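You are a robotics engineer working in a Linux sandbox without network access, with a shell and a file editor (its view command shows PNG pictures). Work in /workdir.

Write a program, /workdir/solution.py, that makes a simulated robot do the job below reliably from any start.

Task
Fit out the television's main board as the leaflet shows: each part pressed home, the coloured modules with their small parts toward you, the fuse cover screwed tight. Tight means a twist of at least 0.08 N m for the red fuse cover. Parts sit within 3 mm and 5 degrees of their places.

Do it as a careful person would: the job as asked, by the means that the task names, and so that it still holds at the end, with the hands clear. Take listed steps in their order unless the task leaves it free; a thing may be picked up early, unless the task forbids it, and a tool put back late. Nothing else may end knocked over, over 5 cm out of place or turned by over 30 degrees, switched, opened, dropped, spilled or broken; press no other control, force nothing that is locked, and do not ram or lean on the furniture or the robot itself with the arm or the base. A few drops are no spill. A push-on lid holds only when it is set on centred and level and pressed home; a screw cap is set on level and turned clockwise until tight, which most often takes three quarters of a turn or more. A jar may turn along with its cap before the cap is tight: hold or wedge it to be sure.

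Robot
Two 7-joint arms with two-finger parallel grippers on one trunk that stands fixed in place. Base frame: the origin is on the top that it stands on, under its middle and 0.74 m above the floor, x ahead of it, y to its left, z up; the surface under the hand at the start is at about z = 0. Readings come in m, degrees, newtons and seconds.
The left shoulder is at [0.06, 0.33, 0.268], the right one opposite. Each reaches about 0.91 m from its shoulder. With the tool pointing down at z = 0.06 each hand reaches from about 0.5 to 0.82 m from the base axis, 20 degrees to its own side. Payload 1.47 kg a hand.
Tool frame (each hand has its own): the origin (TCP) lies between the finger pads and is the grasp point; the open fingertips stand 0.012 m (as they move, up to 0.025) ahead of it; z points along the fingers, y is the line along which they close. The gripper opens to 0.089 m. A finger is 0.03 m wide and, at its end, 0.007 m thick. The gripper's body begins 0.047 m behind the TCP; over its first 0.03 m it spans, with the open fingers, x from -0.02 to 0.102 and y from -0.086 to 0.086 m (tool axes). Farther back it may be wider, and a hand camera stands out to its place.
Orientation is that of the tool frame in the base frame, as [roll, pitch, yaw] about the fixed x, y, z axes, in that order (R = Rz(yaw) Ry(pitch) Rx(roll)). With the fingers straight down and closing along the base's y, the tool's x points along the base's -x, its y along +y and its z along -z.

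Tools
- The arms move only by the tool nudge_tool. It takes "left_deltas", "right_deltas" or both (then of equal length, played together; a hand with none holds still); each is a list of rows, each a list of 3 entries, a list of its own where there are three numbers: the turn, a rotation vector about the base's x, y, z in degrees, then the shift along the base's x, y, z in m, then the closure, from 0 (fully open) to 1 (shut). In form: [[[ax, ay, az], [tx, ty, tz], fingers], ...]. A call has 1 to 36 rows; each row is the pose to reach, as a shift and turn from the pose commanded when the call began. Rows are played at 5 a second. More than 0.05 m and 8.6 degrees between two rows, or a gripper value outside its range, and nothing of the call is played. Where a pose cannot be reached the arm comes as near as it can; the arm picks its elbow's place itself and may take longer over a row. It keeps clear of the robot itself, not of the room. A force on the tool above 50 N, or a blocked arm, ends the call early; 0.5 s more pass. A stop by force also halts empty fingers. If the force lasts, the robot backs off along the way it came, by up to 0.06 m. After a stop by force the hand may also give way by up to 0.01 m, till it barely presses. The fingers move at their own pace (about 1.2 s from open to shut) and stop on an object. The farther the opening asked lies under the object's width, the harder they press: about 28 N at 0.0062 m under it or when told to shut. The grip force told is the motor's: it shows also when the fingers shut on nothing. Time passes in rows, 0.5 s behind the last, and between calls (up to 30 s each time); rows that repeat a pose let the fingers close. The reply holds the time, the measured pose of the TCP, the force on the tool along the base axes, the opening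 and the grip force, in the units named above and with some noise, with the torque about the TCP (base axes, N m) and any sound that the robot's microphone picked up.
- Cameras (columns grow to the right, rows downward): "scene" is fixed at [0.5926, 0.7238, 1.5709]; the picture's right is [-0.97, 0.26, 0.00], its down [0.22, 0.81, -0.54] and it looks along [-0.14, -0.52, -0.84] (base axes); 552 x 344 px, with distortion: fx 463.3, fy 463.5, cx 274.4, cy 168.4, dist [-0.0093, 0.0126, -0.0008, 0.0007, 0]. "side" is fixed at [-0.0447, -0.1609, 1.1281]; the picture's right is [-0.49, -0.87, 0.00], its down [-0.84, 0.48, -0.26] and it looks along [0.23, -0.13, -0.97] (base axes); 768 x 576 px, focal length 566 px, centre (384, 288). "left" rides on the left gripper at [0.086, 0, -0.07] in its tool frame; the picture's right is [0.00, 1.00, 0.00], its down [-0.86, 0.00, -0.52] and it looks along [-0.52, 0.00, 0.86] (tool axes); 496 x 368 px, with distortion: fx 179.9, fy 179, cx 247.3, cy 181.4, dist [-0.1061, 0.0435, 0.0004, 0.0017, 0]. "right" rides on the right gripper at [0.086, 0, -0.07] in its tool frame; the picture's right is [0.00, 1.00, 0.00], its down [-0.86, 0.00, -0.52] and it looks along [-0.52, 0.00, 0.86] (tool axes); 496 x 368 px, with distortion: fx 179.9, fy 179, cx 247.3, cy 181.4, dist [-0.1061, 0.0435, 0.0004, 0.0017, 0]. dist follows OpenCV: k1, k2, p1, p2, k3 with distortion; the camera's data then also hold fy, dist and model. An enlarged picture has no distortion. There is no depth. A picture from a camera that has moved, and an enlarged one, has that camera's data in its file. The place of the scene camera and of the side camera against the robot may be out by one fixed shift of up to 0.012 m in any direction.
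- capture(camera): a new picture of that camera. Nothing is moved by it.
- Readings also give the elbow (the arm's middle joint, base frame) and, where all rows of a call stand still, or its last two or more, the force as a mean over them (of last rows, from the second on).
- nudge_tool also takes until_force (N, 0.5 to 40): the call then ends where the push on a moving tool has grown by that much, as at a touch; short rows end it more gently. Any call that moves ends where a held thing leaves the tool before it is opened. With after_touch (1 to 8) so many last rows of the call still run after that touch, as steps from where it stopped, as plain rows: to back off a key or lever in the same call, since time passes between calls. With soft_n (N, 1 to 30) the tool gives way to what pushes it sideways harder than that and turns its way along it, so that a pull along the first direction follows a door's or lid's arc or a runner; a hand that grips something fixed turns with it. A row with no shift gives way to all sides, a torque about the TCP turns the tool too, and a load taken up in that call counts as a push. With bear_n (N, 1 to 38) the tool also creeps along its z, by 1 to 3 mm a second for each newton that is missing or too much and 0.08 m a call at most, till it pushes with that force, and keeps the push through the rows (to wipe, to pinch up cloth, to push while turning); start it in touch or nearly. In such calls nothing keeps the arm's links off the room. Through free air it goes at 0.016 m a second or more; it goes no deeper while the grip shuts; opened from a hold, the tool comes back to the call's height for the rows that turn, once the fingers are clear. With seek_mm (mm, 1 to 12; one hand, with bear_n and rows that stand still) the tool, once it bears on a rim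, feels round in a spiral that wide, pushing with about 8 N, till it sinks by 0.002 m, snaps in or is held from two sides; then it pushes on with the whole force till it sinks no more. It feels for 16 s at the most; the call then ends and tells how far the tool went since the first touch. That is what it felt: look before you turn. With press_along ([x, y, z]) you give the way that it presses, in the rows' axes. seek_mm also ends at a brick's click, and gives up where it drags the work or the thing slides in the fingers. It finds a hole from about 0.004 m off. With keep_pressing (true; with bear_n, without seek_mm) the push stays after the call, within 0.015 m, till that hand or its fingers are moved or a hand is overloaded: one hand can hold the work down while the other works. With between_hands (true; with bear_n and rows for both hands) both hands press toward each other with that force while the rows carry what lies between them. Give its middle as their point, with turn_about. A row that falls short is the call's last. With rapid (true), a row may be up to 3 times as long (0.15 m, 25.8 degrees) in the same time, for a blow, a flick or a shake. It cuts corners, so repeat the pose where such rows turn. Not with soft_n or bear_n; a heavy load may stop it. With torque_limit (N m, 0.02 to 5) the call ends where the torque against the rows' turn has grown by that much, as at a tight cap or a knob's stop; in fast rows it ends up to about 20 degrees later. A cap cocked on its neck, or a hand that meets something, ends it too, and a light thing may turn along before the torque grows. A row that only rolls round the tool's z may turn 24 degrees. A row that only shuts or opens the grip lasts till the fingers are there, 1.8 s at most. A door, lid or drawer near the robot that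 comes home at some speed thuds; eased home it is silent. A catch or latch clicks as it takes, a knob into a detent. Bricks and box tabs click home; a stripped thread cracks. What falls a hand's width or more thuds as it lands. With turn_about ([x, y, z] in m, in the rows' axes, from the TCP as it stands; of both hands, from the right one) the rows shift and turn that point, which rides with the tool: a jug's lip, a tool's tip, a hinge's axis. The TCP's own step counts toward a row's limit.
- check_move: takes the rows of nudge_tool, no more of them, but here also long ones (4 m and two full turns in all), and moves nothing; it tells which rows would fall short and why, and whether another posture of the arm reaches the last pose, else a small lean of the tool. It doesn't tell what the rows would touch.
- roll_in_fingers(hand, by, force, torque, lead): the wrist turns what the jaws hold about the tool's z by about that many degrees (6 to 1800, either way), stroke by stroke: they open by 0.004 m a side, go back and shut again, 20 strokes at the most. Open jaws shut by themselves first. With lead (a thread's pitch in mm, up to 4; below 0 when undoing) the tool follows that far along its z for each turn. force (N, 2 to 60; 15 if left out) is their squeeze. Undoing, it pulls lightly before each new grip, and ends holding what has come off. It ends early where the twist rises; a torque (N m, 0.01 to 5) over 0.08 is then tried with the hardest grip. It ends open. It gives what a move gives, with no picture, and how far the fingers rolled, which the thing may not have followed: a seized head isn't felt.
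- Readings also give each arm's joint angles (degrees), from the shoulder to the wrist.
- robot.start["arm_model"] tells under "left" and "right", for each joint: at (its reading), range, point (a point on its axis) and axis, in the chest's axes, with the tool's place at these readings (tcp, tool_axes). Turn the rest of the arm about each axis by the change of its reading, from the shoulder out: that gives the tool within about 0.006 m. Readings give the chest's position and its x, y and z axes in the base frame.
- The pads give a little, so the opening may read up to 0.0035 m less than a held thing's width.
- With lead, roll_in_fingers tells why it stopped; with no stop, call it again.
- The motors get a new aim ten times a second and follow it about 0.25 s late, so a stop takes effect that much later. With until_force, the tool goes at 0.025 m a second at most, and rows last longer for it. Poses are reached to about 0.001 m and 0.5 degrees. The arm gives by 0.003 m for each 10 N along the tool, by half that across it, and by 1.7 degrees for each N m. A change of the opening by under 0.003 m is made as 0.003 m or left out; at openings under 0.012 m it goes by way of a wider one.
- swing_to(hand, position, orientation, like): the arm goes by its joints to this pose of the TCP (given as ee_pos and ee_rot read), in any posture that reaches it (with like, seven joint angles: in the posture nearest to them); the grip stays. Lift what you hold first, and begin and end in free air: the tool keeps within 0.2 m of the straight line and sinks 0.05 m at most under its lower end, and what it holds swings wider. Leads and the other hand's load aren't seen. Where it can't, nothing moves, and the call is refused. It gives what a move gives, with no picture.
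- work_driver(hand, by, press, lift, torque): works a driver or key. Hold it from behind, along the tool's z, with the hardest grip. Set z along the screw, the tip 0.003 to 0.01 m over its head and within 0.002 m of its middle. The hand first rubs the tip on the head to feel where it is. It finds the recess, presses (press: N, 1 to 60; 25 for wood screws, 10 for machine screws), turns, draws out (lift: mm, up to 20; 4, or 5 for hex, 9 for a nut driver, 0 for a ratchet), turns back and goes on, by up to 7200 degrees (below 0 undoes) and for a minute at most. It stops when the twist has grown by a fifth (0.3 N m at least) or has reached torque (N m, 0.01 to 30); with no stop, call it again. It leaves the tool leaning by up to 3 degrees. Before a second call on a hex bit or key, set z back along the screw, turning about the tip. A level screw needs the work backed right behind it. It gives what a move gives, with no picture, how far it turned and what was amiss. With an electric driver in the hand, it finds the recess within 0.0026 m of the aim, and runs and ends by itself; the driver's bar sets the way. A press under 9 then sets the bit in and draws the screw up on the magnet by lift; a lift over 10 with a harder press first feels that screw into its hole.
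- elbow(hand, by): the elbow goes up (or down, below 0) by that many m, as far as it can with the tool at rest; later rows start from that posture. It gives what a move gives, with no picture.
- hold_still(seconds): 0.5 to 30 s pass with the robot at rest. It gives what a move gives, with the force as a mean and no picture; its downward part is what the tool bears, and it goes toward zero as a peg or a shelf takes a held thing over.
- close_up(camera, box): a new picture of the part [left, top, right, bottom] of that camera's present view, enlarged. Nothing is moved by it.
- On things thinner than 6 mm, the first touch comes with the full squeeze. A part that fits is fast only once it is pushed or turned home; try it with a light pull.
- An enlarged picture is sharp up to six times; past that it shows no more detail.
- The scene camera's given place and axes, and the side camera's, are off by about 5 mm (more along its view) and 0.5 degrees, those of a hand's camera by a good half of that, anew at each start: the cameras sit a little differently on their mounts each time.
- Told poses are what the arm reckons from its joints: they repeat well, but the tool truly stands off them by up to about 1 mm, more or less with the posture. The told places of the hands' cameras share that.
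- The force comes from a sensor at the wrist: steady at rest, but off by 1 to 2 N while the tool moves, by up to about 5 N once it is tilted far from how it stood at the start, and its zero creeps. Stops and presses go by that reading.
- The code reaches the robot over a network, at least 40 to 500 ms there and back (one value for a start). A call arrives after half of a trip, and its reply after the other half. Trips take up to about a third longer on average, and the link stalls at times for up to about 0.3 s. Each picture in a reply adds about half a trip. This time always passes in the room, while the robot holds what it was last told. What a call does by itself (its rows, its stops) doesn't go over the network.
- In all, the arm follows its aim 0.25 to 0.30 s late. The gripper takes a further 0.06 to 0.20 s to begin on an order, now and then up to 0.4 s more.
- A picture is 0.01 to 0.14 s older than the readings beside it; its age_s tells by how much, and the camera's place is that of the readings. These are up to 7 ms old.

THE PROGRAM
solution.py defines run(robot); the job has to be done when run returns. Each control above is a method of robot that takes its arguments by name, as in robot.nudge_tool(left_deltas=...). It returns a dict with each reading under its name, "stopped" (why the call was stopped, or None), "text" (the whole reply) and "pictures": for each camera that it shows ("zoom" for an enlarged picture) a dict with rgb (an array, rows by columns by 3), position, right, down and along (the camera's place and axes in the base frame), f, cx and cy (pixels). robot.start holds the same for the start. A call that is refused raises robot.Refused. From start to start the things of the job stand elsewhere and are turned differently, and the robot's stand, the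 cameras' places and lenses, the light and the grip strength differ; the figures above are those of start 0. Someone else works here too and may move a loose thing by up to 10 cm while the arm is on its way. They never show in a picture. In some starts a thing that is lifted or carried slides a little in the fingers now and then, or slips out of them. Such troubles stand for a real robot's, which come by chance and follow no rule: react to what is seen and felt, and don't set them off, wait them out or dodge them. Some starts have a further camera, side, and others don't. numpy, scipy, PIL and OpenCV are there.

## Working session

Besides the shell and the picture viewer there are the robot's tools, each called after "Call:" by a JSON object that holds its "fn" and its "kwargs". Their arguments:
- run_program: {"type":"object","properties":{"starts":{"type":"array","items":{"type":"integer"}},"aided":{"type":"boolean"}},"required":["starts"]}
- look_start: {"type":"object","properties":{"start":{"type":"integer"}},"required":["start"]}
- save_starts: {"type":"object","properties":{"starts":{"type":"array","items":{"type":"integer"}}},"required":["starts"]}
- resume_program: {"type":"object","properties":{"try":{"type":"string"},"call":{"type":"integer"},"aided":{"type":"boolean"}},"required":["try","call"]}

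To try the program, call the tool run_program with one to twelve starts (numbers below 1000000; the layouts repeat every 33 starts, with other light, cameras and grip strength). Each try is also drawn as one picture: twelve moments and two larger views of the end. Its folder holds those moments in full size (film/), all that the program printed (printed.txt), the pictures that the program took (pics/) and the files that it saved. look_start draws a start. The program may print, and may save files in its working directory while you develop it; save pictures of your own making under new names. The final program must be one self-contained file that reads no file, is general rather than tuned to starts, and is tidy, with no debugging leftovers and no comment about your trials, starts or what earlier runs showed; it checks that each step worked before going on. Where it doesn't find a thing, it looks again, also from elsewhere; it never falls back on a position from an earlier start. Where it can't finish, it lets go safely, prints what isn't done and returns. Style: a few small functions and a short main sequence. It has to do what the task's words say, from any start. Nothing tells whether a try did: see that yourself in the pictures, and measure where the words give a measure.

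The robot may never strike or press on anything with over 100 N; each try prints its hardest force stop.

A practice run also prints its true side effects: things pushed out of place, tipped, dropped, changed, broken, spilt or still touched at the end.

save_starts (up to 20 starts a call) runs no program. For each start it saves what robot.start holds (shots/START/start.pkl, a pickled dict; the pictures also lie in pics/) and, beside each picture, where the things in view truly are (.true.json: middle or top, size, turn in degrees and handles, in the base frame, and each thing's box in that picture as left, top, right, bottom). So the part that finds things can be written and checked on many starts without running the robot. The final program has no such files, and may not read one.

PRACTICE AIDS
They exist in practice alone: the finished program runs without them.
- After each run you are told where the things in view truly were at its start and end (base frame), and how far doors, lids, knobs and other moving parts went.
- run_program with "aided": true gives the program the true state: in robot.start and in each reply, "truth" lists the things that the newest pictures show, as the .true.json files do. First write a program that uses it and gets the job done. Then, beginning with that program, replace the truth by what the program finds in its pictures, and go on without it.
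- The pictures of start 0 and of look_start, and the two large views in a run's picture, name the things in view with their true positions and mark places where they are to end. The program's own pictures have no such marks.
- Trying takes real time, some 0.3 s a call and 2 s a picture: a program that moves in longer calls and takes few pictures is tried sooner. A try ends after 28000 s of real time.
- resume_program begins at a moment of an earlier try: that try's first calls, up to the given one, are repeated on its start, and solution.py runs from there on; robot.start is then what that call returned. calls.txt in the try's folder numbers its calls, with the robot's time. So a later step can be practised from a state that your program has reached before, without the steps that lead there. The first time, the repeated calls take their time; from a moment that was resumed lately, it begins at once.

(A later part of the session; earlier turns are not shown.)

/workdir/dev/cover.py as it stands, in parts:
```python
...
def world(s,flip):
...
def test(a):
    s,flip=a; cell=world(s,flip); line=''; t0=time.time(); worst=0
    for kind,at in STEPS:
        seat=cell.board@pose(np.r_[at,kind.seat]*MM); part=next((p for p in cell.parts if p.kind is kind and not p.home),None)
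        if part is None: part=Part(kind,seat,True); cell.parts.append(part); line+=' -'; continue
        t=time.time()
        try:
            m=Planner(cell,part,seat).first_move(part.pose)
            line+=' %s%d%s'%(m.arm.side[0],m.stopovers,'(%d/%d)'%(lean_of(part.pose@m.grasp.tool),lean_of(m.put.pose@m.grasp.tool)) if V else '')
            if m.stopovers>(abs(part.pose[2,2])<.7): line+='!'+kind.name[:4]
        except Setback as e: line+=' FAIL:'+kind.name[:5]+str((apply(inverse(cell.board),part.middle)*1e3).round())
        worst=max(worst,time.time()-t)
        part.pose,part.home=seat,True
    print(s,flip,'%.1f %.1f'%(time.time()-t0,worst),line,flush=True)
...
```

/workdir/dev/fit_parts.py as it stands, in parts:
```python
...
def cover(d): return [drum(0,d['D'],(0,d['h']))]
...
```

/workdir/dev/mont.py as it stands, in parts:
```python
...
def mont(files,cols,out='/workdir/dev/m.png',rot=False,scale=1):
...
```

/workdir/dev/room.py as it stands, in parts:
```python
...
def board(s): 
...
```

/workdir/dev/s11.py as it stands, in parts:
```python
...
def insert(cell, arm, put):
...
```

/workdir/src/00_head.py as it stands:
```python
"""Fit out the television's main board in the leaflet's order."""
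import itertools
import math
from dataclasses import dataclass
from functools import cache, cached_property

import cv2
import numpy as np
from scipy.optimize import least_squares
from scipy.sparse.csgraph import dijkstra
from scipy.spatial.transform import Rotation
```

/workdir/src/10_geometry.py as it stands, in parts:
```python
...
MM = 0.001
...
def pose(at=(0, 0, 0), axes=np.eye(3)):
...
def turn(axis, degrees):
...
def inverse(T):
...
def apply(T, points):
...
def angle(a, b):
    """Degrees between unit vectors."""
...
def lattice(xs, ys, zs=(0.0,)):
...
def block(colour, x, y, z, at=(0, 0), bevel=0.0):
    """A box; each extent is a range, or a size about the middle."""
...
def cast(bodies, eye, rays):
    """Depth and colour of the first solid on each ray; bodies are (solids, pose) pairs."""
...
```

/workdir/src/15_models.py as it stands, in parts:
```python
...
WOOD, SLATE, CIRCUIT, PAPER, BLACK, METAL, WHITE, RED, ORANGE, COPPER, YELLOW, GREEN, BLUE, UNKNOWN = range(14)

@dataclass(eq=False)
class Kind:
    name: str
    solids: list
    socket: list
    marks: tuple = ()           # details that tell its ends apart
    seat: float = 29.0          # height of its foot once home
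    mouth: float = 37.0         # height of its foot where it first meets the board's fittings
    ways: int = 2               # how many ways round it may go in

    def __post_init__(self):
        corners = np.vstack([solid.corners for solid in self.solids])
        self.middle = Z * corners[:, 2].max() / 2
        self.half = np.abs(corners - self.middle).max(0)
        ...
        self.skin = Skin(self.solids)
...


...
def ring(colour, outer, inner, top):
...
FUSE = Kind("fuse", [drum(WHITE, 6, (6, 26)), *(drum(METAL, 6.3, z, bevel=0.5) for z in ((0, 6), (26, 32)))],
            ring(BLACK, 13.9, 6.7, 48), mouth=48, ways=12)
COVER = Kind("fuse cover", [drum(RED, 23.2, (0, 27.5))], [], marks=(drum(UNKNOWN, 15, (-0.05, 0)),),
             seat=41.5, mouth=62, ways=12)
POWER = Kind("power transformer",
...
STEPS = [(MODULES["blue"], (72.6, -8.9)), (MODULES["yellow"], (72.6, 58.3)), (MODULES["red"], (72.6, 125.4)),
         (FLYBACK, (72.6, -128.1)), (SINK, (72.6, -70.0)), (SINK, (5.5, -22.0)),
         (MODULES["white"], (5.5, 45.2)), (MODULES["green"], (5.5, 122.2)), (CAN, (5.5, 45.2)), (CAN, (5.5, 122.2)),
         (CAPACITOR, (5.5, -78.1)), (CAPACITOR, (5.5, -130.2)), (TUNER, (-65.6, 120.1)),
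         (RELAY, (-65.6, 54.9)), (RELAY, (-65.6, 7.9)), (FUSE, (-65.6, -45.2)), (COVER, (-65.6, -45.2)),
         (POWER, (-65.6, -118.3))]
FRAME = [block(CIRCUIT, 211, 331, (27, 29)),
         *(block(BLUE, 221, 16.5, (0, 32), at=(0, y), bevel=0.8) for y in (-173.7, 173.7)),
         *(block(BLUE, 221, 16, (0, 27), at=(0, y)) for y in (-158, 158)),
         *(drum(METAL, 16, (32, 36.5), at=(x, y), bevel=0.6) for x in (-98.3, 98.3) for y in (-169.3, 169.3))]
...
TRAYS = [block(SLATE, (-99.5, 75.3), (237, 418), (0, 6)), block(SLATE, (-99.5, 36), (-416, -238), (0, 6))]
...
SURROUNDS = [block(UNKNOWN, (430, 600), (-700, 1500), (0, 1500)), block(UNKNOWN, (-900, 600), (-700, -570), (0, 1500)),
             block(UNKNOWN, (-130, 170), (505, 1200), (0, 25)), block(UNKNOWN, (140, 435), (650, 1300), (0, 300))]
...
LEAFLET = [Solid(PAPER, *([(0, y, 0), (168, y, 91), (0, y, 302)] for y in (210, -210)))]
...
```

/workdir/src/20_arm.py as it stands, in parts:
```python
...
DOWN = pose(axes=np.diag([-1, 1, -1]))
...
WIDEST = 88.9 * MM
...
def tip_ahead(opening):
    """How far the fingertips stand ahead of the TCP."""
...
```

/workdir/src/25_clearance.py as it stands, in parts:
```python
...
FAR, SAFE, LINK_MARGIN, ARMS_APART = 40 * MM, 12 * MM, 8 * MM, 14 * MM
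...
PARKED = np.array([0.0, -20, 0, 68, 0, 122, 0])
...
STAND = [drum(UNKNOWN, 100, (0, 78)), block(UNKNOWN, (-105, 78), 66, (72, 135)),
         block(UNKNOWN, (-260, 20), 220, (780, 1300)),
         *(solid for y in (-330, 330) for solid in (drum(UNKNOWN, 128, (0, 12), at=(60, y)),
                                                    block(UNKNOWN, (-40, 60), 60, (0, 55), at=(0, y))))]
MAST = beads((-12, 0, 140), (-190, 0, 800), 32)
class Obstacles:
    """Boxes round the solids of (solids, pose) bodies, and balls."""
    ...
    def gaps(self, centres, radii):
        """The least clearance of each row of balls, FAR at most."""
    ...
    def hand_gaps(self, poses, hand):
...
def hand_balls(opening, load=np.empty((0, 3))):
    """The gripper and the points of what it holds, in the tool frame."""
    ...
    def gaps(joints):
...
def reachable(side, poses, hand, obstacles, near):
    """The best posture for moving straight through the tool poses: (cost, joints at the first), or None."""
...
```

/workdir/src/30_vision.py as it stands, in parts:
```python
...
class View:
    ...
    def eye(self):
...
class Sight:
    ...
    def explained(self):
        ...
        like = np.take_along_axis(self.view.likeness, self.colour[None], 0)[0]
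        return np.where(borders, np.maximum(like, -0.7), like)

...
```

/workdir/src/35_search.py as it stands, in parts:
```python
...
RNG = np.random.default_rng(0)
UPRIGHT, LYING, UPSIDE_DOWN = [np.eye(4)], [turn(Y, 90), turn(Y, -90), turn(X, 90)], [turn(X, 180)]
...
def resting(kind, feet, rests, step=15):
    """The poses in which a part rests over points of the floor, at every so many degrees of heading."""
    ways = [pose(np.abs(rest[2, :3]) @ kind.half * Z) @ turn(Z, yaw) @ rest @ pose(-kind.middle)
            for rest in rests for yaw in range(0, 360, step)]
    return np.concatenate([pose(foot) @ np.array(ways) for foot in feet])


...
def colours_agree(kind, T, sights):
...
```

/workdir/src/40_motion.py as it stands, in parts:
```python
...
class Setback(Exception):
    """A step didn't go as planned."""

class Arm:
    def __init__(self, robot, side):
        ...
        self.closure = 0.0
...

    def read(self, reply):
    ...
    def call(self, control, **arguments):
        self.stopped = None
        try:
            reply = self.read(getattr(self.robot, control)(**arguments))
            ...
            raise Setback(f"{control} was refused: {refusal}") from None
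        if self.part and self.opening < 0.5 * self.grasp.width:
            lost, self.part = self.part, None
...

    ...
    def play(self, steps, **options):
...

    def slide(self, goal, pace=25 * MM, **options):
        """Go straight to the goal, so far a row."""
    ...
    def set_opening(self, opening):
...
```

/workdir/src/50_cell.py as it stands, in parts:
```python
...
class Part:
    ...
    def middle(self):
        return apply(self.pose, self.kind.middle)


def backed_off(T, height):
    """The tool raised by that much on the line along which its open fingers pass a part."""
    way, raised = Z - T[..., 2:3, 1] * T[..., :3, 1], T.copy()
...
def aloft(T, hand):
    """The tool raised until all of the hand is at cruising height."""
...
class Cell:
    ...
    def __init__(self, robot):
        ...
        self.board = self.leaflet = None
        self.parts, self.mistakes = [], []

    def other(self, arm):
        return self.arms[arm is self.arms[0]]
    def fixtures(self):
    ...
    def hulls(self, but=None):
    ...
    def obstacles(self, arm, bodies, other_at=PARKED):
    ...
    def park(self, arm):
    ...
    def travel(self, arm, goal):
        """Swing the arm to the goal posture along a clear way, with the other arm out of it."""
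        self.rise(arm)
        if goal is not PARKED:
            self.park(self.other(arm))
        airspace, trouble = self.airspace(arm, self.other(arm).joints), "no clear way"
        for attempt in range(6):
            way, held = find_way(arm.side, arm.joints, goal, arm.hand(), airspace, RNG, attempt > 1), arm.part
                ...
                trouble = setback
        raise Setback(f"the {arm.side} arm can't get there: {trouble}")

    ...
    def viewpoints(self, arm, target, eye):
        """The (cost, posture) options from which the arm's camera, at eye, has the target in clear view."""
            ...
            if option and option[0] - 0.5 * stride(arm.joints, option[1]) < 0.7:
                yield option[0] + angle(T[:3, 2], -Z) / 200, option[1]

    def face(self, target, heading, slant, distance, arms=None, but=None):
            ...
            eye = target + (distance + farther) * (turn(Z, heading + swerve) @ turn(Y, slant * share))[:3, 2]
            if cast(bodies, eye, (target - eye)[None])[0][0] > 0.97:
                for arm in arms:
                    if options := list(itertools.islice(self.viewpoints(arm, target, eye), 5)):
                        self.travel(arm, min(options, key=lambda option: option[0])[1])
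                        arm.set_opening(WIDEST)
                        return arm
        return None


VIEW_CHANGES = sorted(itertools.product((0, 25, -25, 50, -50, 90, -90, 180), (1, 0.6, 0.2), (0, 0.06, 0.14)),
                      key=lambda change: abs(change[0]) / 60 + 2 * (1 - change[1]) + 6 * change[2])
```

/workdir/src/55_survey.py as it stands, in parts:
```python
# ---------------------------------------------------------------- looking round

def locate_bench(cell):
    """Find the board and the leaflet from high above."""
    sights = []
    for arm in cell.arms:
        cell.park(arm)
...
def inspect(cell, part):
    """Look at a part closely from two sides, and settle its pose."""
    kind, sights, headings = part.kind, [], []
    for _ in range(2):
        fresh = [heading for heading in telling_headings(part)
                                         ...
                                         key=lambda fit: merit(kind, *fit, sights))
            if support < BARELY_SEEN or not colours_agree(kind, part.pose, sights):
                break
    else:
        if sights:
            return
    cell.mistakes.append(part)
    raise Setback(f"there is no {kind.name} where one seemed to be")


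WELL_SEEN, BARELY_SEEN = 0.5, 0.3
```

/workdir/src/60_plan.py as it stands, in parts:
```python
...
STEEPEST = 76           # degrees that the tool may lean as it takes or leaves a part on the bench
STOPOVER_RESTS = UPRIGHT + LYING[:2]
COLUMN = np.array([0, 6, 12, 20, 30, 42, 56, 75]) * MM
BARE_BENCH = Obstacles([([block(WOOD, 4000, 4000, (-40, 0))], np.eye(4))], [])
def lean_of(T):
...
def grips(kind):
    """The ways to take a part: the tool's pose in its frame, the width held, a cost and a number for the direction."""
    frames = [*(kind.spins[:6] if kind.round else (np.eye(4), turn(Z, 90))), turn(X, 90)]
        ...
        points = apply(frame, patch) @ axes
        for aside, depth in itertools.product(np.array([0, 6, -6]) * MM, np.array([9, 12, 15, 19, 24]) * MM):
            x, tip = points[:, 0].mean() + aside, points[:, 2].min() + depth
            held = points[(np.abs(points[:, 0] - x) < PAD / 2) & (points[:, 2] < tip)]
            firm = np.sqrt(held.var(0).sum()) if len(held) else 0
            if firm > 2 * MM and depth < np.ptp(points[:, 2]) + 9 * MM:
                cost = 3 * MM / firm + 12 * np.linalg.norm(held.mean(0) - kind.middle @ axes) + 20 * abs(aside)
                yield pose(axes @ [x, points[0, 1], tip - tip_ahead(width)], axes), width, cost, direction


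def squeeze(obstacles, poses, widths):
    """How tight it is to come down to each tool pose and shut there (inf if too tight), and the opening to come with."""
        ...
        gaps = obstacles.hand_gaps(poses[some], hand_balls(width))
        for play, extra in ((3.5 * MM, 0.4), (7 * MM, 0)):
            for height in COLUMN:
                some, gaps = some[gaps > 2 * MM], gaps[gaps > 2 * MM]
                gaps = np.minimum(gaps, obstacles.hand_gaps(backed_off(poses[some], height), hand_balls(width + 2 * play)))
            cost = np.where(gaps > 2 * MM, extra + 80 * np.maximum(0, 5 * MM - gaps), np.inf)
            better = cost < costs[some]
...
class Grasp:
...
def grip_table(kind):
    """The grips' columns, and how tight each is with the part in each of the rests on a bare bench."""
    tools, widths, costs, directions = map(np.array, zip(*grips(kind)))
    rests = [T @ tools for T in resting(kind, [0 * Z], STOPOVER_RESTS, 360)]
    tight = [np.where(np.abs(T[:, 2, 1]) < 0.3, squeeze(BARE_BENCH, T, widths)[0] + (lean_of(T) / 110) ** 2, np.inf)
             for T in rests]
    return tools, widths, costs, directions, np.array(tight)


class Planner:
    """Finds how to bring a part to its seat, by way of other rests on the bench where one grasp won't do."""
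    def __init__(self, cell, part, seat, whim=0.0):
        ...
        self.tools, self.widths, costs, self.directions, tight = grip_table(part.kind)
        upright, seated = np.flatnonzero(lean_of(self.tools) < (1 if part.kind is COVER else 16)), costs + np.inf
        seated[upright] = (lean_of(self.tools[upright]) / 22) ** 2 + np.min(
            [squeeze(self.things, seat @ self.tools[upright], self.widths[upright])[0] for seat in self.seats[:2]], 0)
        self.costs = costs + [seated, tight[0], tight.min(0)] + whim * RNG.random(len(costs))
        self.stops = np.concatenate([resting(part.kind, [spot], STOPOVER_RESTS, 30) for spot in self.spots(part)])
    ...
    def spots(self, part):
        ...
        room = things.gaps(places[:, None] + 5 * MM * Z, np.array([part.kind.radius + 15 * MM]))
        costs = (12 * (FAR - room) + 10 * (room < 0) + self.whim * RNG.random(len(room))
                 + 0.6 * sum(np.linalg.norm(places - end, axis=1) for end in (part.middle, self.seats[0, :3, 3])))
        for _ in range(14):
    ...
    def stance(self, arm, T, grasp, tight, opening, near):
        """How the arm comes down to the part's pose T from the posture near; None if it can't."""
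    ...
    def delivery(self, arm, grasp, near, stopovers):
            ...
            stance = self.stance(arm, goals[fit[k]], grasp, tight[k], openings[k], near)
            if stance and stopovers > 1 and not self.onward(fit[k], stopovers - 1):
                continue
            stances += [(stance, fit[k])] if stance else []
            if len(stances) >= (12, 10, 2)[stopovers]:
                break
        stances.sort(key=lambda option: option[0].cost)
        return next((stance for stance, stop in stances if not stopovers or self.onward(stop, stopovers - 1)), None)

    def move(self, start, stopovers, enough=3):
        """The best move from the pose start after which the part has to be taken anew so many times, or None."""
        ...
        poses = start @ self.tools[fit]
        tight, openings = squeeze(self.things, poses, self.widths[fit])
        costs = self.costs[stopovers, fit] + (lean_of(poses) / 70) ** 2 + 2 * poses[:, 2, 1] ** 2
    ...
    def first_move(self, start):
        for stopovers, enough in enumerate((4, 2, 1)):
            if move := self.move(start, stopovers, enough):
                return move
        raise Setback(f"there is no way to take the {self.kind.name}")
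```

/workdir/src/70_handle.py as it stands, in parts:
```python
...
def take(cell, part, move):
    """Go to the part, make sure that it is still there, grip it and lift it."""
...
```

View /workdir/dev/m.png

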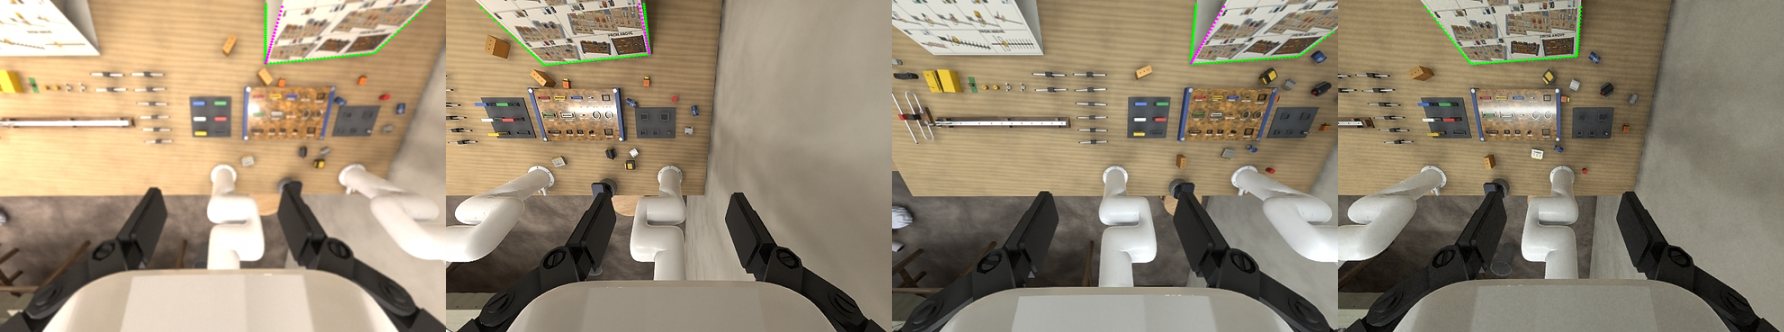

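```bash
cd /workdir && export OMP_NUM_THREADS=1 OPENBLAS_NUM_THREADS=1; cp -r src src_v1; python3 - <<'E'
def sub(p,*pairs):
    s=open(p).read()
    for a,b in zip(pairs[::2],pairs[1::2]):
        assert s.count(a)==1,(p,a,s.count(a)); s=s.replace(a,b)
    open(p,'w').write(s)
sub('src/15_models.py','ring(BLACK, 13.9, 6.7, 48), mouth=48','ring(BLACK, 13.9, 6.7, 48), seat=30, mouth=48')
sub('src/30_vision.py','''        return np.where(borders, np.maximum(like, -0.7), like)''','''        return np.where(borders | (self.colour == PAPER), np.maximum(like, -0.7), like)''')
sub('src/40_motion.py','''        self.stopped = None
        try:''','''        self.stopped = None
        try:''','''        if self.part and self.opening < 0.5 * self.grasp.width:''','''        if self.part and self.opening < 0.4 * self.grasp.width:''',
'''    def slide(self, goal''','''    def shift(self, by):
        """Move by so much and come to rest, so that the force reads true."""
        self.play([np.r_[by, 0, 0, 0]] * 3)

    def slide(self, goal''')
sub('src/50_cell.py','''        self.parts, self.mistakes = [], []
''','''        self.parts, self.mistakes = [], []
        self.busy = self.arms[0]        # the arm that was last at work
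''','''        if goal is not PARKED:
            self.park(self.other(arm))
''','''        if goal is not PARKED:
            self.park(self.other(arm))
            self.busy = arm
''','''raise Setback(f"the {arm.side} arm can't get there: {trouble}")''','''raise NoWay(f"the {arm.side} arm can't get there: {trouble}")''',
'''                yield option[0] + angle(T[:3, 2], -Z) / 200, option[1]''','''                yield option[0] + angle(T[:3, 2], -Z) / 200, option[1]''',
'''            if cast(bodies, eye, (target - eye)[None])[0][0] > 0.97:
                for arm in arms:
                    if options := list(itertools.islice(self.viewpoints(arm, target, eye), 5)):
                        self.travel(arm, min(options, key=lambda option: option[0])[1])
                        arm.set_opening(WIDEST)
                        return arm
        return None


VIEW_CHANGES = sorted(itertools.product((0, 25, -25, 50, -50, 90, -90, 180), (1, 0.6, 0.2), (0, 0.06, 0.14)),
                      key=lambda change: abs(change[0]) / 60 + 2 * (1 - change[1]) + 6 * change[2])
''','''            if eye[0] > -0.02 and cast(bodies, eye, (target - eye)[None])[0][0] > 0.97:
                for arm in arms:
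                    if options := list(itertools.islice(self.viewpoints(arm, target, eye), 5)):
                        with suppress(NoWay):
                            self.travel(arm, min(options, key=lambda option: option[0])[1])
                            arm.set_opening(WIDEST)
                            return arm
        return None
''','''

@dataclass(eq=False)
class Part:''','''VIEW_CHANGES = sorted(itertools.product((0, 25, -25, 50, -50, 90, -90, 180), (1, 0.6, 0.2), (0, 0.06, 0.14)),
                      key=lambda change: abs(change[0]) / 60 + 2 * (1 - change[1]) + 6 * change[2])


@dataclass(eq=False)
class Part:''')
sub('src/40_motion.py','''class Arm:''','''class NoWay(Setback):
    """No clear way was found for an arm."""


class Arm:''')
sub('src/00_head.py','from dataclasses','from contextlib import suppress\nfrom dataclasses')
sub('src/55_survey.py','''

WELL_SEEN, BARELY_SEEN = 0.5, 0.3
''','','''# ---------------------------------------------------------------- looking round

''','''# ---------------------------------------------------------------- looking round

WELL_SEEN, FAIRLY_SEEN, BARELY_SEEN = 0.5, 0.38, 0.28       # shares of a model's edges that are found in pictures


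''','''            if support < BARELY_SEEN or not colours_agree(kind, part.pose, sights):
                break
''','''            sunk = apply(part.pose, kind.corners)[:, 2].min() < -4 * MM
            if support < FAIRLY_SEEN or sunk or not colours_agree(kind, part.pose, sights):
                break
''','''        if sights:
            return
''','''        if sights:
            cell.parts = [other for other in cell.parts if other is part or other.home or not other.overlaps(part)]
            return
''','''    cell.mistakes.append(part)
''','''    cell.mistakes.append(Part(kind, first))
''','''    kind, sights, headings = part.kind, [], []
''','''    kind, first, sights, headings = part.kind, part.pose, [], []
''')
sub('src/50_cell.py','''        return apply(self.pose, self.kind.middle)
''','''        return apply(self.pose, self.kind.middle)

    def overlaps(self, other):
        return (np.abs(apply(inverse(other.pose), self.middle) - other.kind.middle) < other.kind.half + 2 * MM).all()
''')
# ---- planner
sub('src/60_plan.py','''STOPOVER_RESTS = ''','''ASIDE = 3               # in place of a number of stopovers: the part is only to be got out into the open
STOPOVER_RESTS = ''',
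'''    """The ways to take a part: the tool's pose in its frame, the width held, a cost and a number for the direction."""''',
'''    """The ways to take a part: the tool's pose in its frame, the width, a cost, the direction's number and if it's firm."""''',
'''        for aside, depth in itertools.product(np.array([0, 6, -6]) * MM, np.array([9, 12, 15, 19, 24]) * MM):
''','''        for aside, depth in lattice((0, 6, -6, 12, -12, 18, -18), (6, 9, 12, 15, 19, 24))[:, :2] * MM:
''','''            firm = np.sqrt(held.var(0).sum()) if len(held) else 0
            if firm > 2 * MM and depth < np.ptp(points[:, 2]) + 9 * MM:
                cost = 3 * MM / firm + 12 * np.linalg.norm(held.mean(0) - kind.middle @ axes) + 20 * abs(aside)
                yield pose(axes @ [x, points[0, 1], tip - tip_ahead(width)], axes), width, cost, direction
''','''            extent = np.sqrt(held.var(0).sum()) if len(held) else 0
            if extent > 1.5 * MM and depth < np.ptp(points[:, 2]) + 9 * MM:
                cost = 3 * MM / extent + 12 * np.linalg.norm(held.mean(0) - kind.middle @ axes) + 20 * abs(aside)
                firm = extent > 2 * MM and abs(aside) < 7 * MM and depth > 7 * MM
                yield pose(axes @ [x, points[0, 1], tip - tip_ahead(width)], axes), width, cost, direction, firm
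''','def squeeze(obstacles, poses, widths):','def squeeze(obstacles, poses, widths, least=2 * MM):',
'''        for play, extra in ((3.5 * MM, 0.4), (7 * MM, 0)):''','''        for play, extra in ((1.5 * MM + least, 0.4), (7 * MM, 0)):''',
'''some[gaps > 2 * MM], gaps[gaps > 2 * MM]''','''some[gaps > least], gaps[gaps > least]''','np.where(gaps > 2 * MM, extra','np.where(gaps > least, extra',
'''    tools, widths, costs, directions = map(np.array, zip(*grips(kind)))
    rests = [T @ tools for T in resting(kind, [0 * Z], STOPOVER_RESTS, 360)]
    tight = [np.where(np.abs(T[:, 2, 1]) < 0.3, squeeze(BARE_BENCH, T, widths)[0] + (lean_of(T) / 110) ** 2, np.inf)
             for T in rests]
    return tools, widths, costs, directions, np.array(tight)
''','''    tools, widths, costs, directions, firm = map(np.array, zip(*grips(kind)))
    tight = np.full((len(STOPOVER_RESTS), len(tools)), np.inf)
    for row, rest in zip(tight, resting(kind, [0 * Z], STOPOVER_RESTS, 360)):
        some = firm & (np.abs((rest @ tools)[:, 2, 1]) < 0.3)
        row[some] = squeeze(BARE_BENCH, rest @ tools[some], widths[some])[0] + (lean_of(rest @ tools[some]) / 110) ** 2
    return tools, widths, costs, directions, tight
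''','''        upright, seated = np.flatnonzero(lean_of(self.tools) < (1 if part.kind is COVER else 16)), costs + np.inf
''','''        upright = np.isfinite(tight[0]) & (lean_of(self.tools) < {COVER: 1, FUSE: 46}.get(part.kind, 16))
        seated = costs + np.inf
''','''[seated, tight[0], tight.min(0)]''','''[seated, tight[0], tight.min(0), 0 * costs]''',
'''        costs = (12 * (FAR - room) + 10 * (room < 0) + self.whim * RNG.random(len(room))
''','''        costs = (12 * (FAR - room) + 10 * (room < 0) + 2 * np.maximum(0, 0.15 - places[:, 0])
                 + 0.3 * self.whim * RNG.random(len(room))
''','''            if stance and stopovers > 1 and not''','''            if stance and stopovers == 2 and not''','(12, 10, 2)[stopovers]','(12, 10, 2, 6)[stopovers]',
'''        return next((stance for stance, stop in stances if not stopovers or self.onward(stop, stopovers - 1)), None)''',
'''        return next((stance for stance, stop in stances if stopovers != 1 or self.onward(stop, 0)), None)''',
'''squeeze(self.things, poses, self.widths[fit])''','''squeeze(self.things, poses, self.widths[fit], (0.7 if stopovers == ASIDE else 2) * MM)''',
'''        for stopovers, enough in enumerate((4, 2, 1)):
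            if move := self.move(start, stopovers, enough):
                return move
        raise Setback(f"there is no way to take the {self.kind.name}")''',
'''        moves = (self.move(start, stopovers, enough) for stopovers, enough in enumerate((4, 2, 1, 1)))
        return next(filter(None, moves), None)''')
E
sed -i 's/            m=Planner(cell,part,seat).first_move(part.pose)/            m=Planner(cell,part,seat).first_move(part.pose)\n            if m is None: raise Setback()/' dev/cover.py; time python3 dev/cover.py 1 4 9 12 17 22 26 30 b
```

```text
1 0 20.7 3.3  l0 r0 r0 r1 r1 - l0 l0 l0 l0 r1 r2!capa l2!tune l3!rela r1 r0 - r2!powe
1 1 24.6 4.6  l0 r0 r0 r2!flyb l1 - l0 l0 l0 l0 r2!capa r2!capa r1 l2!rela r1 r0 - r2!powe
4 0 12.6 2.5  l0 l0 l0 r1 r2!heat r2!heat l0 l0 l0 l0 r2!capa l2!capa l2!tune FAIL:relay[-237.   10.    9.] r2!rela - - l1
4 1 11.9 2.5  l0 l0 l0 r1 r2!heat r1 l0 l0 l0 l0 l1 l1 l2!tune r3!rela r1 - - l1
9 0 14.8 2.5  l0 l0 r0 r2!flyb r2!heat - l0 l0 l0 l0 r1 l2!capa l1 r1 l1 l0 l0 r1
9 1 13.2 2.1  l0 l0 r0 r2!flyb r2!heat - l0 l0 l0 l0 l1 l1 r1 l2!rela l3!rela l0 l0 l1
12 0 12.0 2.6  r0 r0 l0 r2!flyb r1 r2!heat r0 r0 l0 r0 r1 r1 l2!tune r1 l3!rela - - r1
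12 1 16.0 3.1  r0 r0 l0 r2!flyb r2!heat r2!heat r0 r0 l0 r0 r1 r1 l1 r1 l3!rela - - r1
17 0 15.7 2.6  l0 l0 l0 l1 l1 - l0 l0 l0 FAIL:shiel[243. 246.  27.] l1 r2!capa r2!tune l2!rela l1 l0 - l2!powe
17 1 14.1 3.1  l0 l0 l0 r1 r2!heat - l0 l0 l0 l0 l2!capa r1 r1 l2!rela r1 l0 - r1
22 0 13.1 3.1  l0 r0 r0 r2!flyb l1 - l0 l0 l0 r0 l2!capa r1 r2!tune r1 r1 r0 - r1
22 1 13.2 3.2  l0 r0 r0 r1 r1 - l0 l0 l0 r0 l2!capa r2!capa l2!tune r3!rela r1 r0 - r1
26 0 13.5 2.9  l0 r0 r0 r2!flyb r1 r1 l0 l0 l0 l0 r1 r1 l1 r2!rela l3!rela - - r2!powe
26 1 13.6 3.3  l0 r0 r0 r2!flyb l1 r2!heat l0 l0 l0 l0 l2!capa r2!capa r1 r1 FAIL:relay[-117.  -73.    9.] - - l1
30 0 15.1 3.2  l0 l0 l0 l1 r1 - l0 l0 l0 l0 l1 FAIL:capac[ 248. -237.   12.] l2!tune r2!rela l1 l0 - l1
30 1 13.0 3.0  l0 l0 l0 r1 r1 - l0 l0 l0 l0 r1 FAIL:capac[ 248. -237.   12.] l1 r2!rela r1 l0 - r1
real	2m1.041s
user	3m39.021s
sys	0m16.659s
```

```bash
cd /workdir && export OMP_NUM_THREADS=1 OPENBLAS_NUM_THREADS=1; cat > dev/t20.py <<'E'
from cover import *
for s,flip,idx in ((4,0,13),(26,1,14),(30,0,11)):
    cell=world(s,flip)
    for i,(kind,at) in enumerate(STEPS):
        seat=cell.board@pose(np.r_[at,kind.seat]*MM); part=next((p for p in cell.parts if p.kind is kind and not p.home),None)
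        if part is None: cell.parts.append(Part(kind,seat,True)); continue
        if i==idx: break
        part.pose,part.home=seat,True
    pl=Planner(cell,part,seat); poses=part.pose@pl.tools
    t,o=squeeze(pl.things,poses,pl.widths,.7*MM); ok=np.isfinite(t)
    print(s,'board',cell.board[:3,3],'part',part.middle,part.pose[:3,2],'clear grips',ok.sum(),'leans',np.unique(lean_of(poses[ok]).round()),np.unique(pl.widths[ok]))
    for k in np.flatnonzero(ok)[:6]:
        g=Grasp(pl.tools[k],pl.widths[k]); print('  ',poses[k][:3,2],poses[k][:3,0],[bool(pl.stance(a,part.pose,g,0,o[k],PARKED)) for a in cell.arms])
    print('   near',[(p.kind.name,(p.middle*1e3).round()) for p in cell.parts if np.linalg.norm(p.middle-part.middle)<.12])
E
python3 dev/t20.py; ls shots/4/pics shots/30/pics; python3 -c "
import cv2,sys; sys.path.insert(0,'dev')
from mont import mont
import glob
mont([cv2.resize(cv2.imread(glob.glob(f'shots/{s}/pics/*{c}.png')[0]),(660,440)) for c in ('scene','right') for s in (4,26,30)],3)"
```

```text
4 board [0.31 0.06 0.  ] part [0.07 0.07 0.01] [-0.96 -0.28  0.  ] clear grips 73 leans [15. 30. 45. 60.] [0.02 0.04]
   [-0.83 -0.24 -0.5 ] [-0.48 -0.14  0.87] [False, True]
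   [-0.83 -0.24 -0.5 ] [-0.48 -0.14  0.87] [False, True]
   [-0.83 -0.24 -0.5 ] [-0.48 -0.14  0.87] [False, False]
   [-0.83 -0.24 -0.5 ] [-0.48 -0.14  0.87] [False, False]
   [-0.83 -0.24 -0.5 ] [-0.48 -0.14  0.87] [False, False]
   [-0.83 -0.24 -0.5 ] [-0.48 -0.14  0.87] [False, False]
   near [('relay', array([73., 70.,  9.]))]
26 board [ 0.36 -0.04  0.  ] part [ 0.24 -0.11  0.01] [0.73 0.68 0.  ] clear grips 0 leans [] []
   near [('relay', array([ 243., -113.,    9.]))]
30 board [0.36 0.06 0.  ] part [ 0.61 -0.18  0.01] [0.52 0.86 0.  ] clear grips 59 leans [15. 30. 33. 41. 45. 52. 60. 64.] [0.02 0.04]
   [ 0.45  0.74 -0.5 ] [0.26 0.43 0.87] [False, False]
   [ 0.45  0.74 -0.5 ] [0.26 0.43 0.87] [False, False]
   [ 0.45  0.74 -0.5 ] [0.26 0.43 0.87] [False, False]
   [ 0.45  0.74 -0.5 ] [0.26 0.43 0.87] [False, False]
   [ 0.45  0.74 -0.5 ] [0.26 0.43 0.87] [False, False]
   [ 0.45  0.74 -0.5 ] [0.26 0.43 0.87] [False, False]
   near [('relay', array([ 520., -107.,    9.])), ('capacitor', array([ 608., -177.,   12.]))]
shots/30/pics:
000_left.json
000_left.png
000_left.true.json
000_right.json
000_right.png
000_right.true.json
000_scene.json
000_scene.png
000_scene.true.json
000_side.json
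000_side.png
000_side.true.json

shots/4/pics:
000_left.json
000_left.png
000_left.true.json
000_right.json
000_right.png
000_right.true.json
000_scene.json
000_scene.png
000_scene.true.json
000_side.json
000_side.png
000_side.true.json
```

View /workdir/dev/m.png

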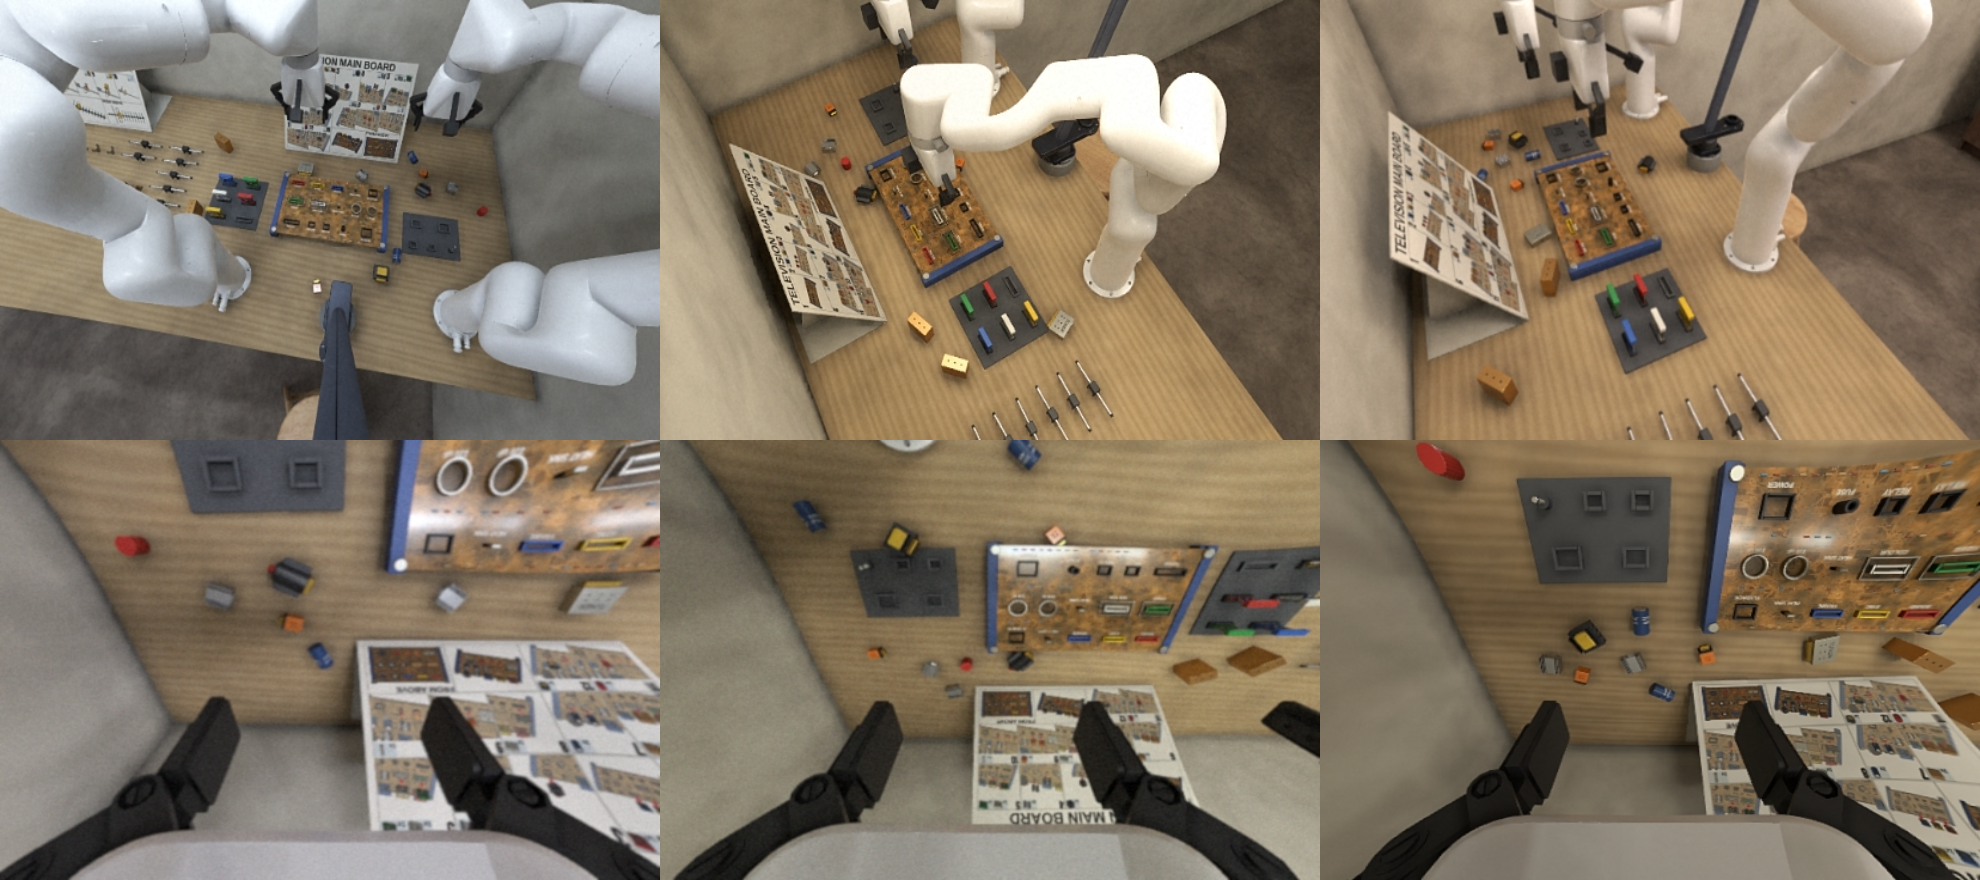

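```bash
cd /workdir && export OMP_NUM_THREADS=1 OPENBLAS_NUM_THREADS=1; cat > src/60_plan.py <<'E'
# ---------------------------------------------------------------- planning how to move a part

PAD = 30 * MM
STEEPEST = 76           # degrees that the tool may lean as it takes or leaves a part on the bench
ASIDE = 3               # in place of a number of stopovers: the part is only to be got out into the open
STOPOVER_RESTS = UPRIGHT + LYING[:2]
COLUMN = np.array([0, 6, 12, 20, 30, 42, 56, 75]) * MM
BARE_BENCH = Obstacles([([block(WOOD, 4000, 4000, (-40, 0))], np.eye(4))], [])


def lean_of(T):
    return angle(T[..., :3, 2], -Z)


def contact_patch(corners):
    """A part's width along y, and a grid over what flat fingers touch on both of those sides."""
    sides = [corners[sign * corners[:, 1] > (sign * corners[:, 1]).max() - 0.6 * MM] for sign in (1, -1)]
    low, high = np.max([side.min(0) for side in sides], 0), np.min([side.max(0) for side in sides], 0)
    xs, zs = (np.linspace(low[k], high[k], 2 + int((high[k] - low[k]) / (2 * MM))) for k in (0, 2))
    return round(np.ptp(corners[:, 1]), 4), lattice(xs, [(low[1] + high[1]) / 2], zs)


def grips(kind):
    """Firm ways to take a part: the tool's pose in its frame, the width held, a cost and a number for the direction."""
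    frames = [*(kind.spins[:6] if kind.round else (np.eye(4), turn(Z, 90))), turn(X, 90)]
    for direction, (frame, lean, flip) in enumerate(itertools.product(frames, range(0, 360, 15), (0, 180))):
        width, patch = contact_patch(kind.corners @ frame[:3, :3])
        axes = (frame @ turn(Y, lean) @ turn(Z, flip))[:3, :3]
        points = apply(frame, patch) @ axes
        for aside, depth, _ in lattice((0, 6, -6), (9, 12, 15, 19, 24)) * MM:
            x, tip = points[:, 0].mean() + aside, points[:, 2].min() + depth
            held = points[(np.abs(points[:, 0] - x) < PAD / 2) & (points[:, 2] < tip)]
            firm = np.sqrt(held.var(0).sum()) if len(held) else 0
            if firm > 2 * MM and depth < np.ptp(points[:, 2]) + 9 * MM:
                cost = 3 * MM / firm + 12 * np.linalg.norm(held.mean(0) - kind.middle @ axes) + 20 * abs(aside)
                yield pose(axes @ [x, points[0, 1], tip - tip_ahead(width)], axes), width, cost, direction


def pinches(kind, T):
    """Makeshift ways to take a part where it lies, from any heading, given as for grips."""
    for direction, (yaw, lean, _) in enumerate(lattice(range(0, 360, 10), range(-60, 61, 15))):
        axes = T[:3, :3].T @ (turn(Z, yaw) @ DOWN @ turn(Y, lean))[:3, :3]
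        width, middle = np.ceil(np.ptp(kind.corners @ axes[:, 1]) / (2 * MM)) * 2 * MM, kind.middle @ axes
        for aside, beyond, _ in lattice((0, 6, -6, 12, -12), (8, 3, -2)) * MM:
            cost = 10 * (width - 2 * kind.half.min()) + 30 * abs(aside) + 40 * (8 * MM - beyond)
            if width < WIDEST - 14 * MM:
                yield pose(axes @ (middle + [aside, 0, beyond - tip_ahead(width)]), axes), width, cost, direction


def squeeze(obstacles, poses, widths, least=2 * MM):
    """How tight it is to come down to each tool pose and shut there (inf if too tight), and the opening to come with."""
    costs, openings = np.full(len(poses), np.inf), np.zeros(len(poses))
    for width in np.unique(widths):
        some = np.flatnonzero((widths == width) & (lean_of(poses) < STEEPEST) & (np.abs(poses[:, 2, 1]) < 0.6))
        gaps = obstacles.hand_gaps(poses[some], hand_balls(width))
        for play, extra in ((1.5 * MM + least, 0.4), (7 * MM, 0)):
            for height in COLUMN:
                some, gaps = some[gaps > least], gaps[gaps > least]
                gaps = np.minimum(gaps, obstacles.hand_gaps(backed_off(poses[some], height), hand_balls(width + 2 * play)))
            cost = np.where(gaps > least, extra + 80 * np.maximum(0, 5 * MM - gaps), np.inf)
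            better = cost < costs[some]
            costs[some[better]], openings[some[better]] = cost[better], width + 2 * play
    return costs, openings


@dataclass
class Grasp:
    tool: np.ndarray    # the tool's pose in the part's frame
    width: float


@dataclass
class Stance:
    cost: float
    joints: np.ndarray  # the posture at cruising height
    opening: float
    pose: np.ndarray    # of the part


@dataclass
class Move:
    arm: Arm
    grasp: Grasp
    take: Stance
    put: Stance
    stopovers: int      # how often the part has still to be taken anew


@cache
def grip_table(kind):
    """The grips' columns, and how tight each is with the part in each of the rests on a bare bench."""
    tools, widths, costs, directions = map(np.array, zip(*grips(kind)))
    rests = [T @ tools for T in resting(kind, [0 * Z], STOPOVER_RESTS, 360)]
    tight = [np.where(np.abs(T[:, 2, 1]) < 0.3, squeeze(BARE_BENCH, T, widths)[0] + (lean_of(T) / 110) ** 2, np.inf)
             for T in rests]
    return tools, widths, costs, directions, np.array(tight)


def open_spots(cell, part, seat, whim):
    """A few places on the bench with room all round, near the part's way to its seat."""
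    places = apply(cell.board, lattice(np.arange(-330, 380, 20), np.arange(-520, 480, 20)) * MM) * [1, 1, 0]
    things = Obstacles([(STAND, np.eye(4)), (SURROUNDS + TRAYS + FRAME, cell.board), (LEAFLET, cell.leaflet),
                        *cell.hulls(but=part)], MAST)
    room = things.gaps(places[:, None] + 5 * MM * Z, np.array([part.kind.radius + 15 * MM]))
    costs = (12 * (FAR - room) + 10 * (room < 0) + 2 * np.maximum(0, 0.15 - places[:, 0]) + 0.3 * whim * RNG.random(len(room))
             + 0.6 * sum(np.linalg.norm(places - end, axis=1) for end in (part.middle, seat[:3, 3])))
    for _ in range(14):
        spot = places[costs.argmin()]
        costs[np.linalg.norm(places - spot, axis=1) < 70 * MM] = np.inf
        yield spot


class Planner:
    """Finds how to bring a part to its seat, by way of other rests on the bench where one grasp won't do.

    With some whim it strays from the best choices, so that a second attempt differs from the first.
    """

    def __init__(self, cell, part, seat, whim):
        kind = self.kind = part.kind
        self.arms, self.start, self.whim, self.seats = cell.arms, part.pose, whim, seat @ kind.spins
        self.obstacles = {arm: cell.obstacles(arm, cell.hulls(but=part)) for arm in cell.arms}
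        self.things = Obstacles(cell.fixtures() + cell.hulls(but=part), MAST)
        tools, widths, costs, directions, tight = grip_table(kind)
        upright, seated = lean_of(tools) < kind.lean, costs + np.inf
        seated[upright] = (lean_of(tools[upright]) / 22) ** 2 + np.min(
            [squeeze(self.things, seat @ tools[upright], widths[upright])[0] for seat in self.seats[:2]], 0)
        costs = costs + whim * RNG.random(len(costs))
        self.grips = [(tools, widths, costs + extra, directions) for extra in (seated, tight[0], tight.min(0))]
        spots = list(open_spots(cell, part, seat, whim))
        self.stops = resting(kind, spots, STOPOVER_RESTS, 30)
        self.asides = resting(kind, spots, [pose(axes=part.pose[:3, :3])], 30)
        self.onward = cache(lambda stop, stopovers: self.move(self.stops[stop], stopovers, enough=1))

    def stance(self, arm, T, grasp, tight, opening, near):
        """How the arm comes down to the part's pose T from the posture near; None if it can't."""
        hand = hand_balls(opening, apply(inverse(grasp.tool), self.kind.corners[::3]))
        top = aloft(T @ grasp.tool, hand)
        gap = self.obstacles[arm].hand_gaps([top], hand)[0]
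        if gap > 4 * MM:
            reach = reachable(arm.side, [top, T @ grasp.tool], hand_balls(opening), self.obstacles[arm], near)
            return reach and Stance(tight + reach[0] + 150 * max(0, SAFE - gap), reach[1], opening, T)

    def delivery(self, arm, grasp, near, stopovers):
        """The best stance to end a carry with, or None."""
        goals = (self.seats, self.stops, self.stops, self.asides)[stopovers]
        tools = goals @ grasp.tool
        fit = np.flatnonzero((np.abs(tools[:, 2, 1]) < 0.3) & ((goals[:, 2, 2] > 0.9) | (stopovers > 1)))
        tight, openings = squeeze(self.things, tools[fit], np.full(len(fit), grasp.width), leeway_for(stopovers))
        tight += 0.6 * fit / len(goals) * (stopovers > 0)
        stances = []
        for k in np.argsort(tight)[:min(60, np.isfinite(tight).sum())]:
            stance = self.stance(arm, goals[fit[k]], grasp, tight[k], openings[k], near)
            if stance and (stopovers != 2 or self.onward(fit[k], 1)):
                stances.append((stance, fit[k]))
            if len(stances) >= (12, 10, 2, 6)[stopovers]:
                break
        stances.sort(key=lambda option: option[0].cost)
        return next((stance for stance, stop in stances if stopovers != 1 or self.onward(stop, 0)), None)

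    def move(self, start, stopovers, enough):
        """The best move from the pose start after which the part has to be taken anew so many times, or None."""
        table = self.grips[stopovers] if stopovers < ASIDE else [np.array(c) for c in zip(*pinches(self.kind, start))]
        tools, widths, costs, directions = (column[np.isfinite(table[2])] for column in table)
        poses = start @ tools
        tight, openings = squeeze(self.things, poses, widths, leeway_for(stopovers))
        costs = costs + tight + (lean_of(poses) / 70) ** 2 + 2 * poses[:, 2, 1] ** 2
        order = np.argsort(costs + self.whim * RNG.random(len(costs)))[:np.isfinite(tight).sum()]
        order = order[np.sort(np.unique(directions[order], return_index=True)[1])]
        takes = []
        for k, arm in itertools.product(order, self.arms):
            grasp = Grasp(tools[k], widths[k])
            if len(takes) < 8 and (take := self.stance(arm, start, grasp, costs[k], openings[k], arm.joints)):
                takes.append((take, arm, grasp))
        moves = (Move(arm, grasp, take, put, stopovers) for take, arm, grasp in sorted(takes, key=lambda take: take[0].cost)
                 if (put := self.delivery(arm, grasp, take.joints, stopovers)))
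        return min(itertools.islice(moves, enough), key=lambda move: move.take.cost + move.put.cost, default=None)

    def first_move(self, options=(0, 1, 2, ASIDE)):
        return next(filter(None, (self.move(self.start, option, (4, 2, 1, 2)[option]) for option in options)), None)

    def move_on(self, arm, options=(0, 1, 2, ASIDE)):
        """Where the arm should bring the part that it holds already."""
        for stopovers in options:
            if stopovers or lean_of(arm.grasp.tool) < self.kind.lean + 8:
                if put := self.delivery(arm, arm.grasp, arm.joints, stopovers):
                    return Move(arm, arm.grasp, None, put, stopovers)
        return None


def leeway_for(stopovers):
    return (0.7 if stopovers == ASIDE else 2) * MM
E
python3 - <<'E'
def sub(p,*pairs):
    s=open(p).read()
    for a,b in zip(pairs[::2],pairs[1::2]):
        assert s.count(a)==1,(p,a,s.count(a)); s=s.replace(a,b)
    open(p,'w').write(s)
sub('src/15_models.py','''    ways: int = 2  ''','''    lean: float = 16.0          # degrees that the tool may lean as it puts the part in
    ways: int = 2  ''','seat=30, mouth=48, ways=12','seat=30, mouth=48, lean=46, ways=12','seat=41.5, mouth=62, ways=12','seat=41.5, mouth=62, lean=1, ways=12')
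sub('src/35_search.py','''    ways = [pose(np.abs(rest[2, :3]) @ kind.half * Z) @ turn(Z, yaw) @ rest @ pose(-kind.middle)
''','''    ways = [pose(((kind.middle - kind.corners) @ rest[2, :3]).max() * Z) @ turn(Z, yaw) @ rest @ pose(-kind.middle)
''')
sub('dev/cover.py','Planner(cell,part,seat).first_move(part.pose)','Planner(cell,part,seat,0).first_move()')
E
time python3 dev/cover.py 1 4 9 12 22 26 30 b
```

```text
1 0 17.9 3.0  l0 r0 r0 r1 r1 - l0 l0 l0 l0 r1 r2!capa l2!tune l3!rela r1 r0 - r2!powe
1 1 20.6 4.2  l0 r0 r0 r2!flyb l1 - l0 l0 l0 l0 r2!capa r2!capa r1 l2!rela r1 r0 - r2!powe
4 0 15.0 2.9  l0 l0 l0 r1 r2!heat r2!heat l0 l0 l0 l0 r2!capa l2!capa l2!tune r2!rela r2!rela - - l1
4 1 13.2 3.0  l0 l0 l0 r1 r2!heat r1 l0 l0 l0 l0 l1 l1 l2!tune r1 r1 - - l1
9 0 15.2 2.6  l0 l0 r0 r2!flyb r2!heat - l0 l0 l0 l0 r1 l2!capa l1 r1 r1 l0 l0 r1
9 1 14.4 2.4  l0 l0 r0 r2!flyb r2!heat - l0 l0 l0 l0 l1 l1 r1 l2!rela l3!rela l0 l0 l1
12 0 14.1 3.0  r0 r0 l0 r2!flyb r1 r2!heat r0 r0 l0 r0 r1 r1 l2!tune r1 l3!rela - - r1
12 1 14.6 2.3  r0 r0 l0 r2!flyb r2!heat r2!heat r0 r0 l0 r0 r1 r1 l1 r1 l3!rela - - r1
22 0 15.3 4.2  l0 r0 r0 r2!flyb l1 - l0 l0 l0 r0 l2!capa r1 r2!tune r1 r1 r0 - r1
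22 1 16.3 4.4  l0 r0 r0 r1 r1 - l0 l0 l0 r0 l2!capa r2!capa l2!tune r3!rela r1 r0 - r1
26 0 14.3 2.9  l0 r0 r0 r2!flyb r1 r1 l0 l0 l0 l0 r1 r1 l1 r2!rela l3!rela - - r2!powe
26 1 17.2 3.3  l0 r0 r0 r2!flyb l1 r2!heat l0 l0 l0 l0 l2!capa r2!capa r1 r1 l3!rela - - l1
30 0 13.6 2.8  l0 l0 l0 l1 r1 - l0 l0 l0 l0 l1 r2!capa l2!tune r2!rela l1 l0 - l1
30 1 12.7 3.0  l0 l0 l0 r1 r1 - l0 l0 l0 l0 r1 r1 l1 r2!rela r1 l0 - r1
real	1m50.519s
user	3m16.313s
sys	0m16.611s
```

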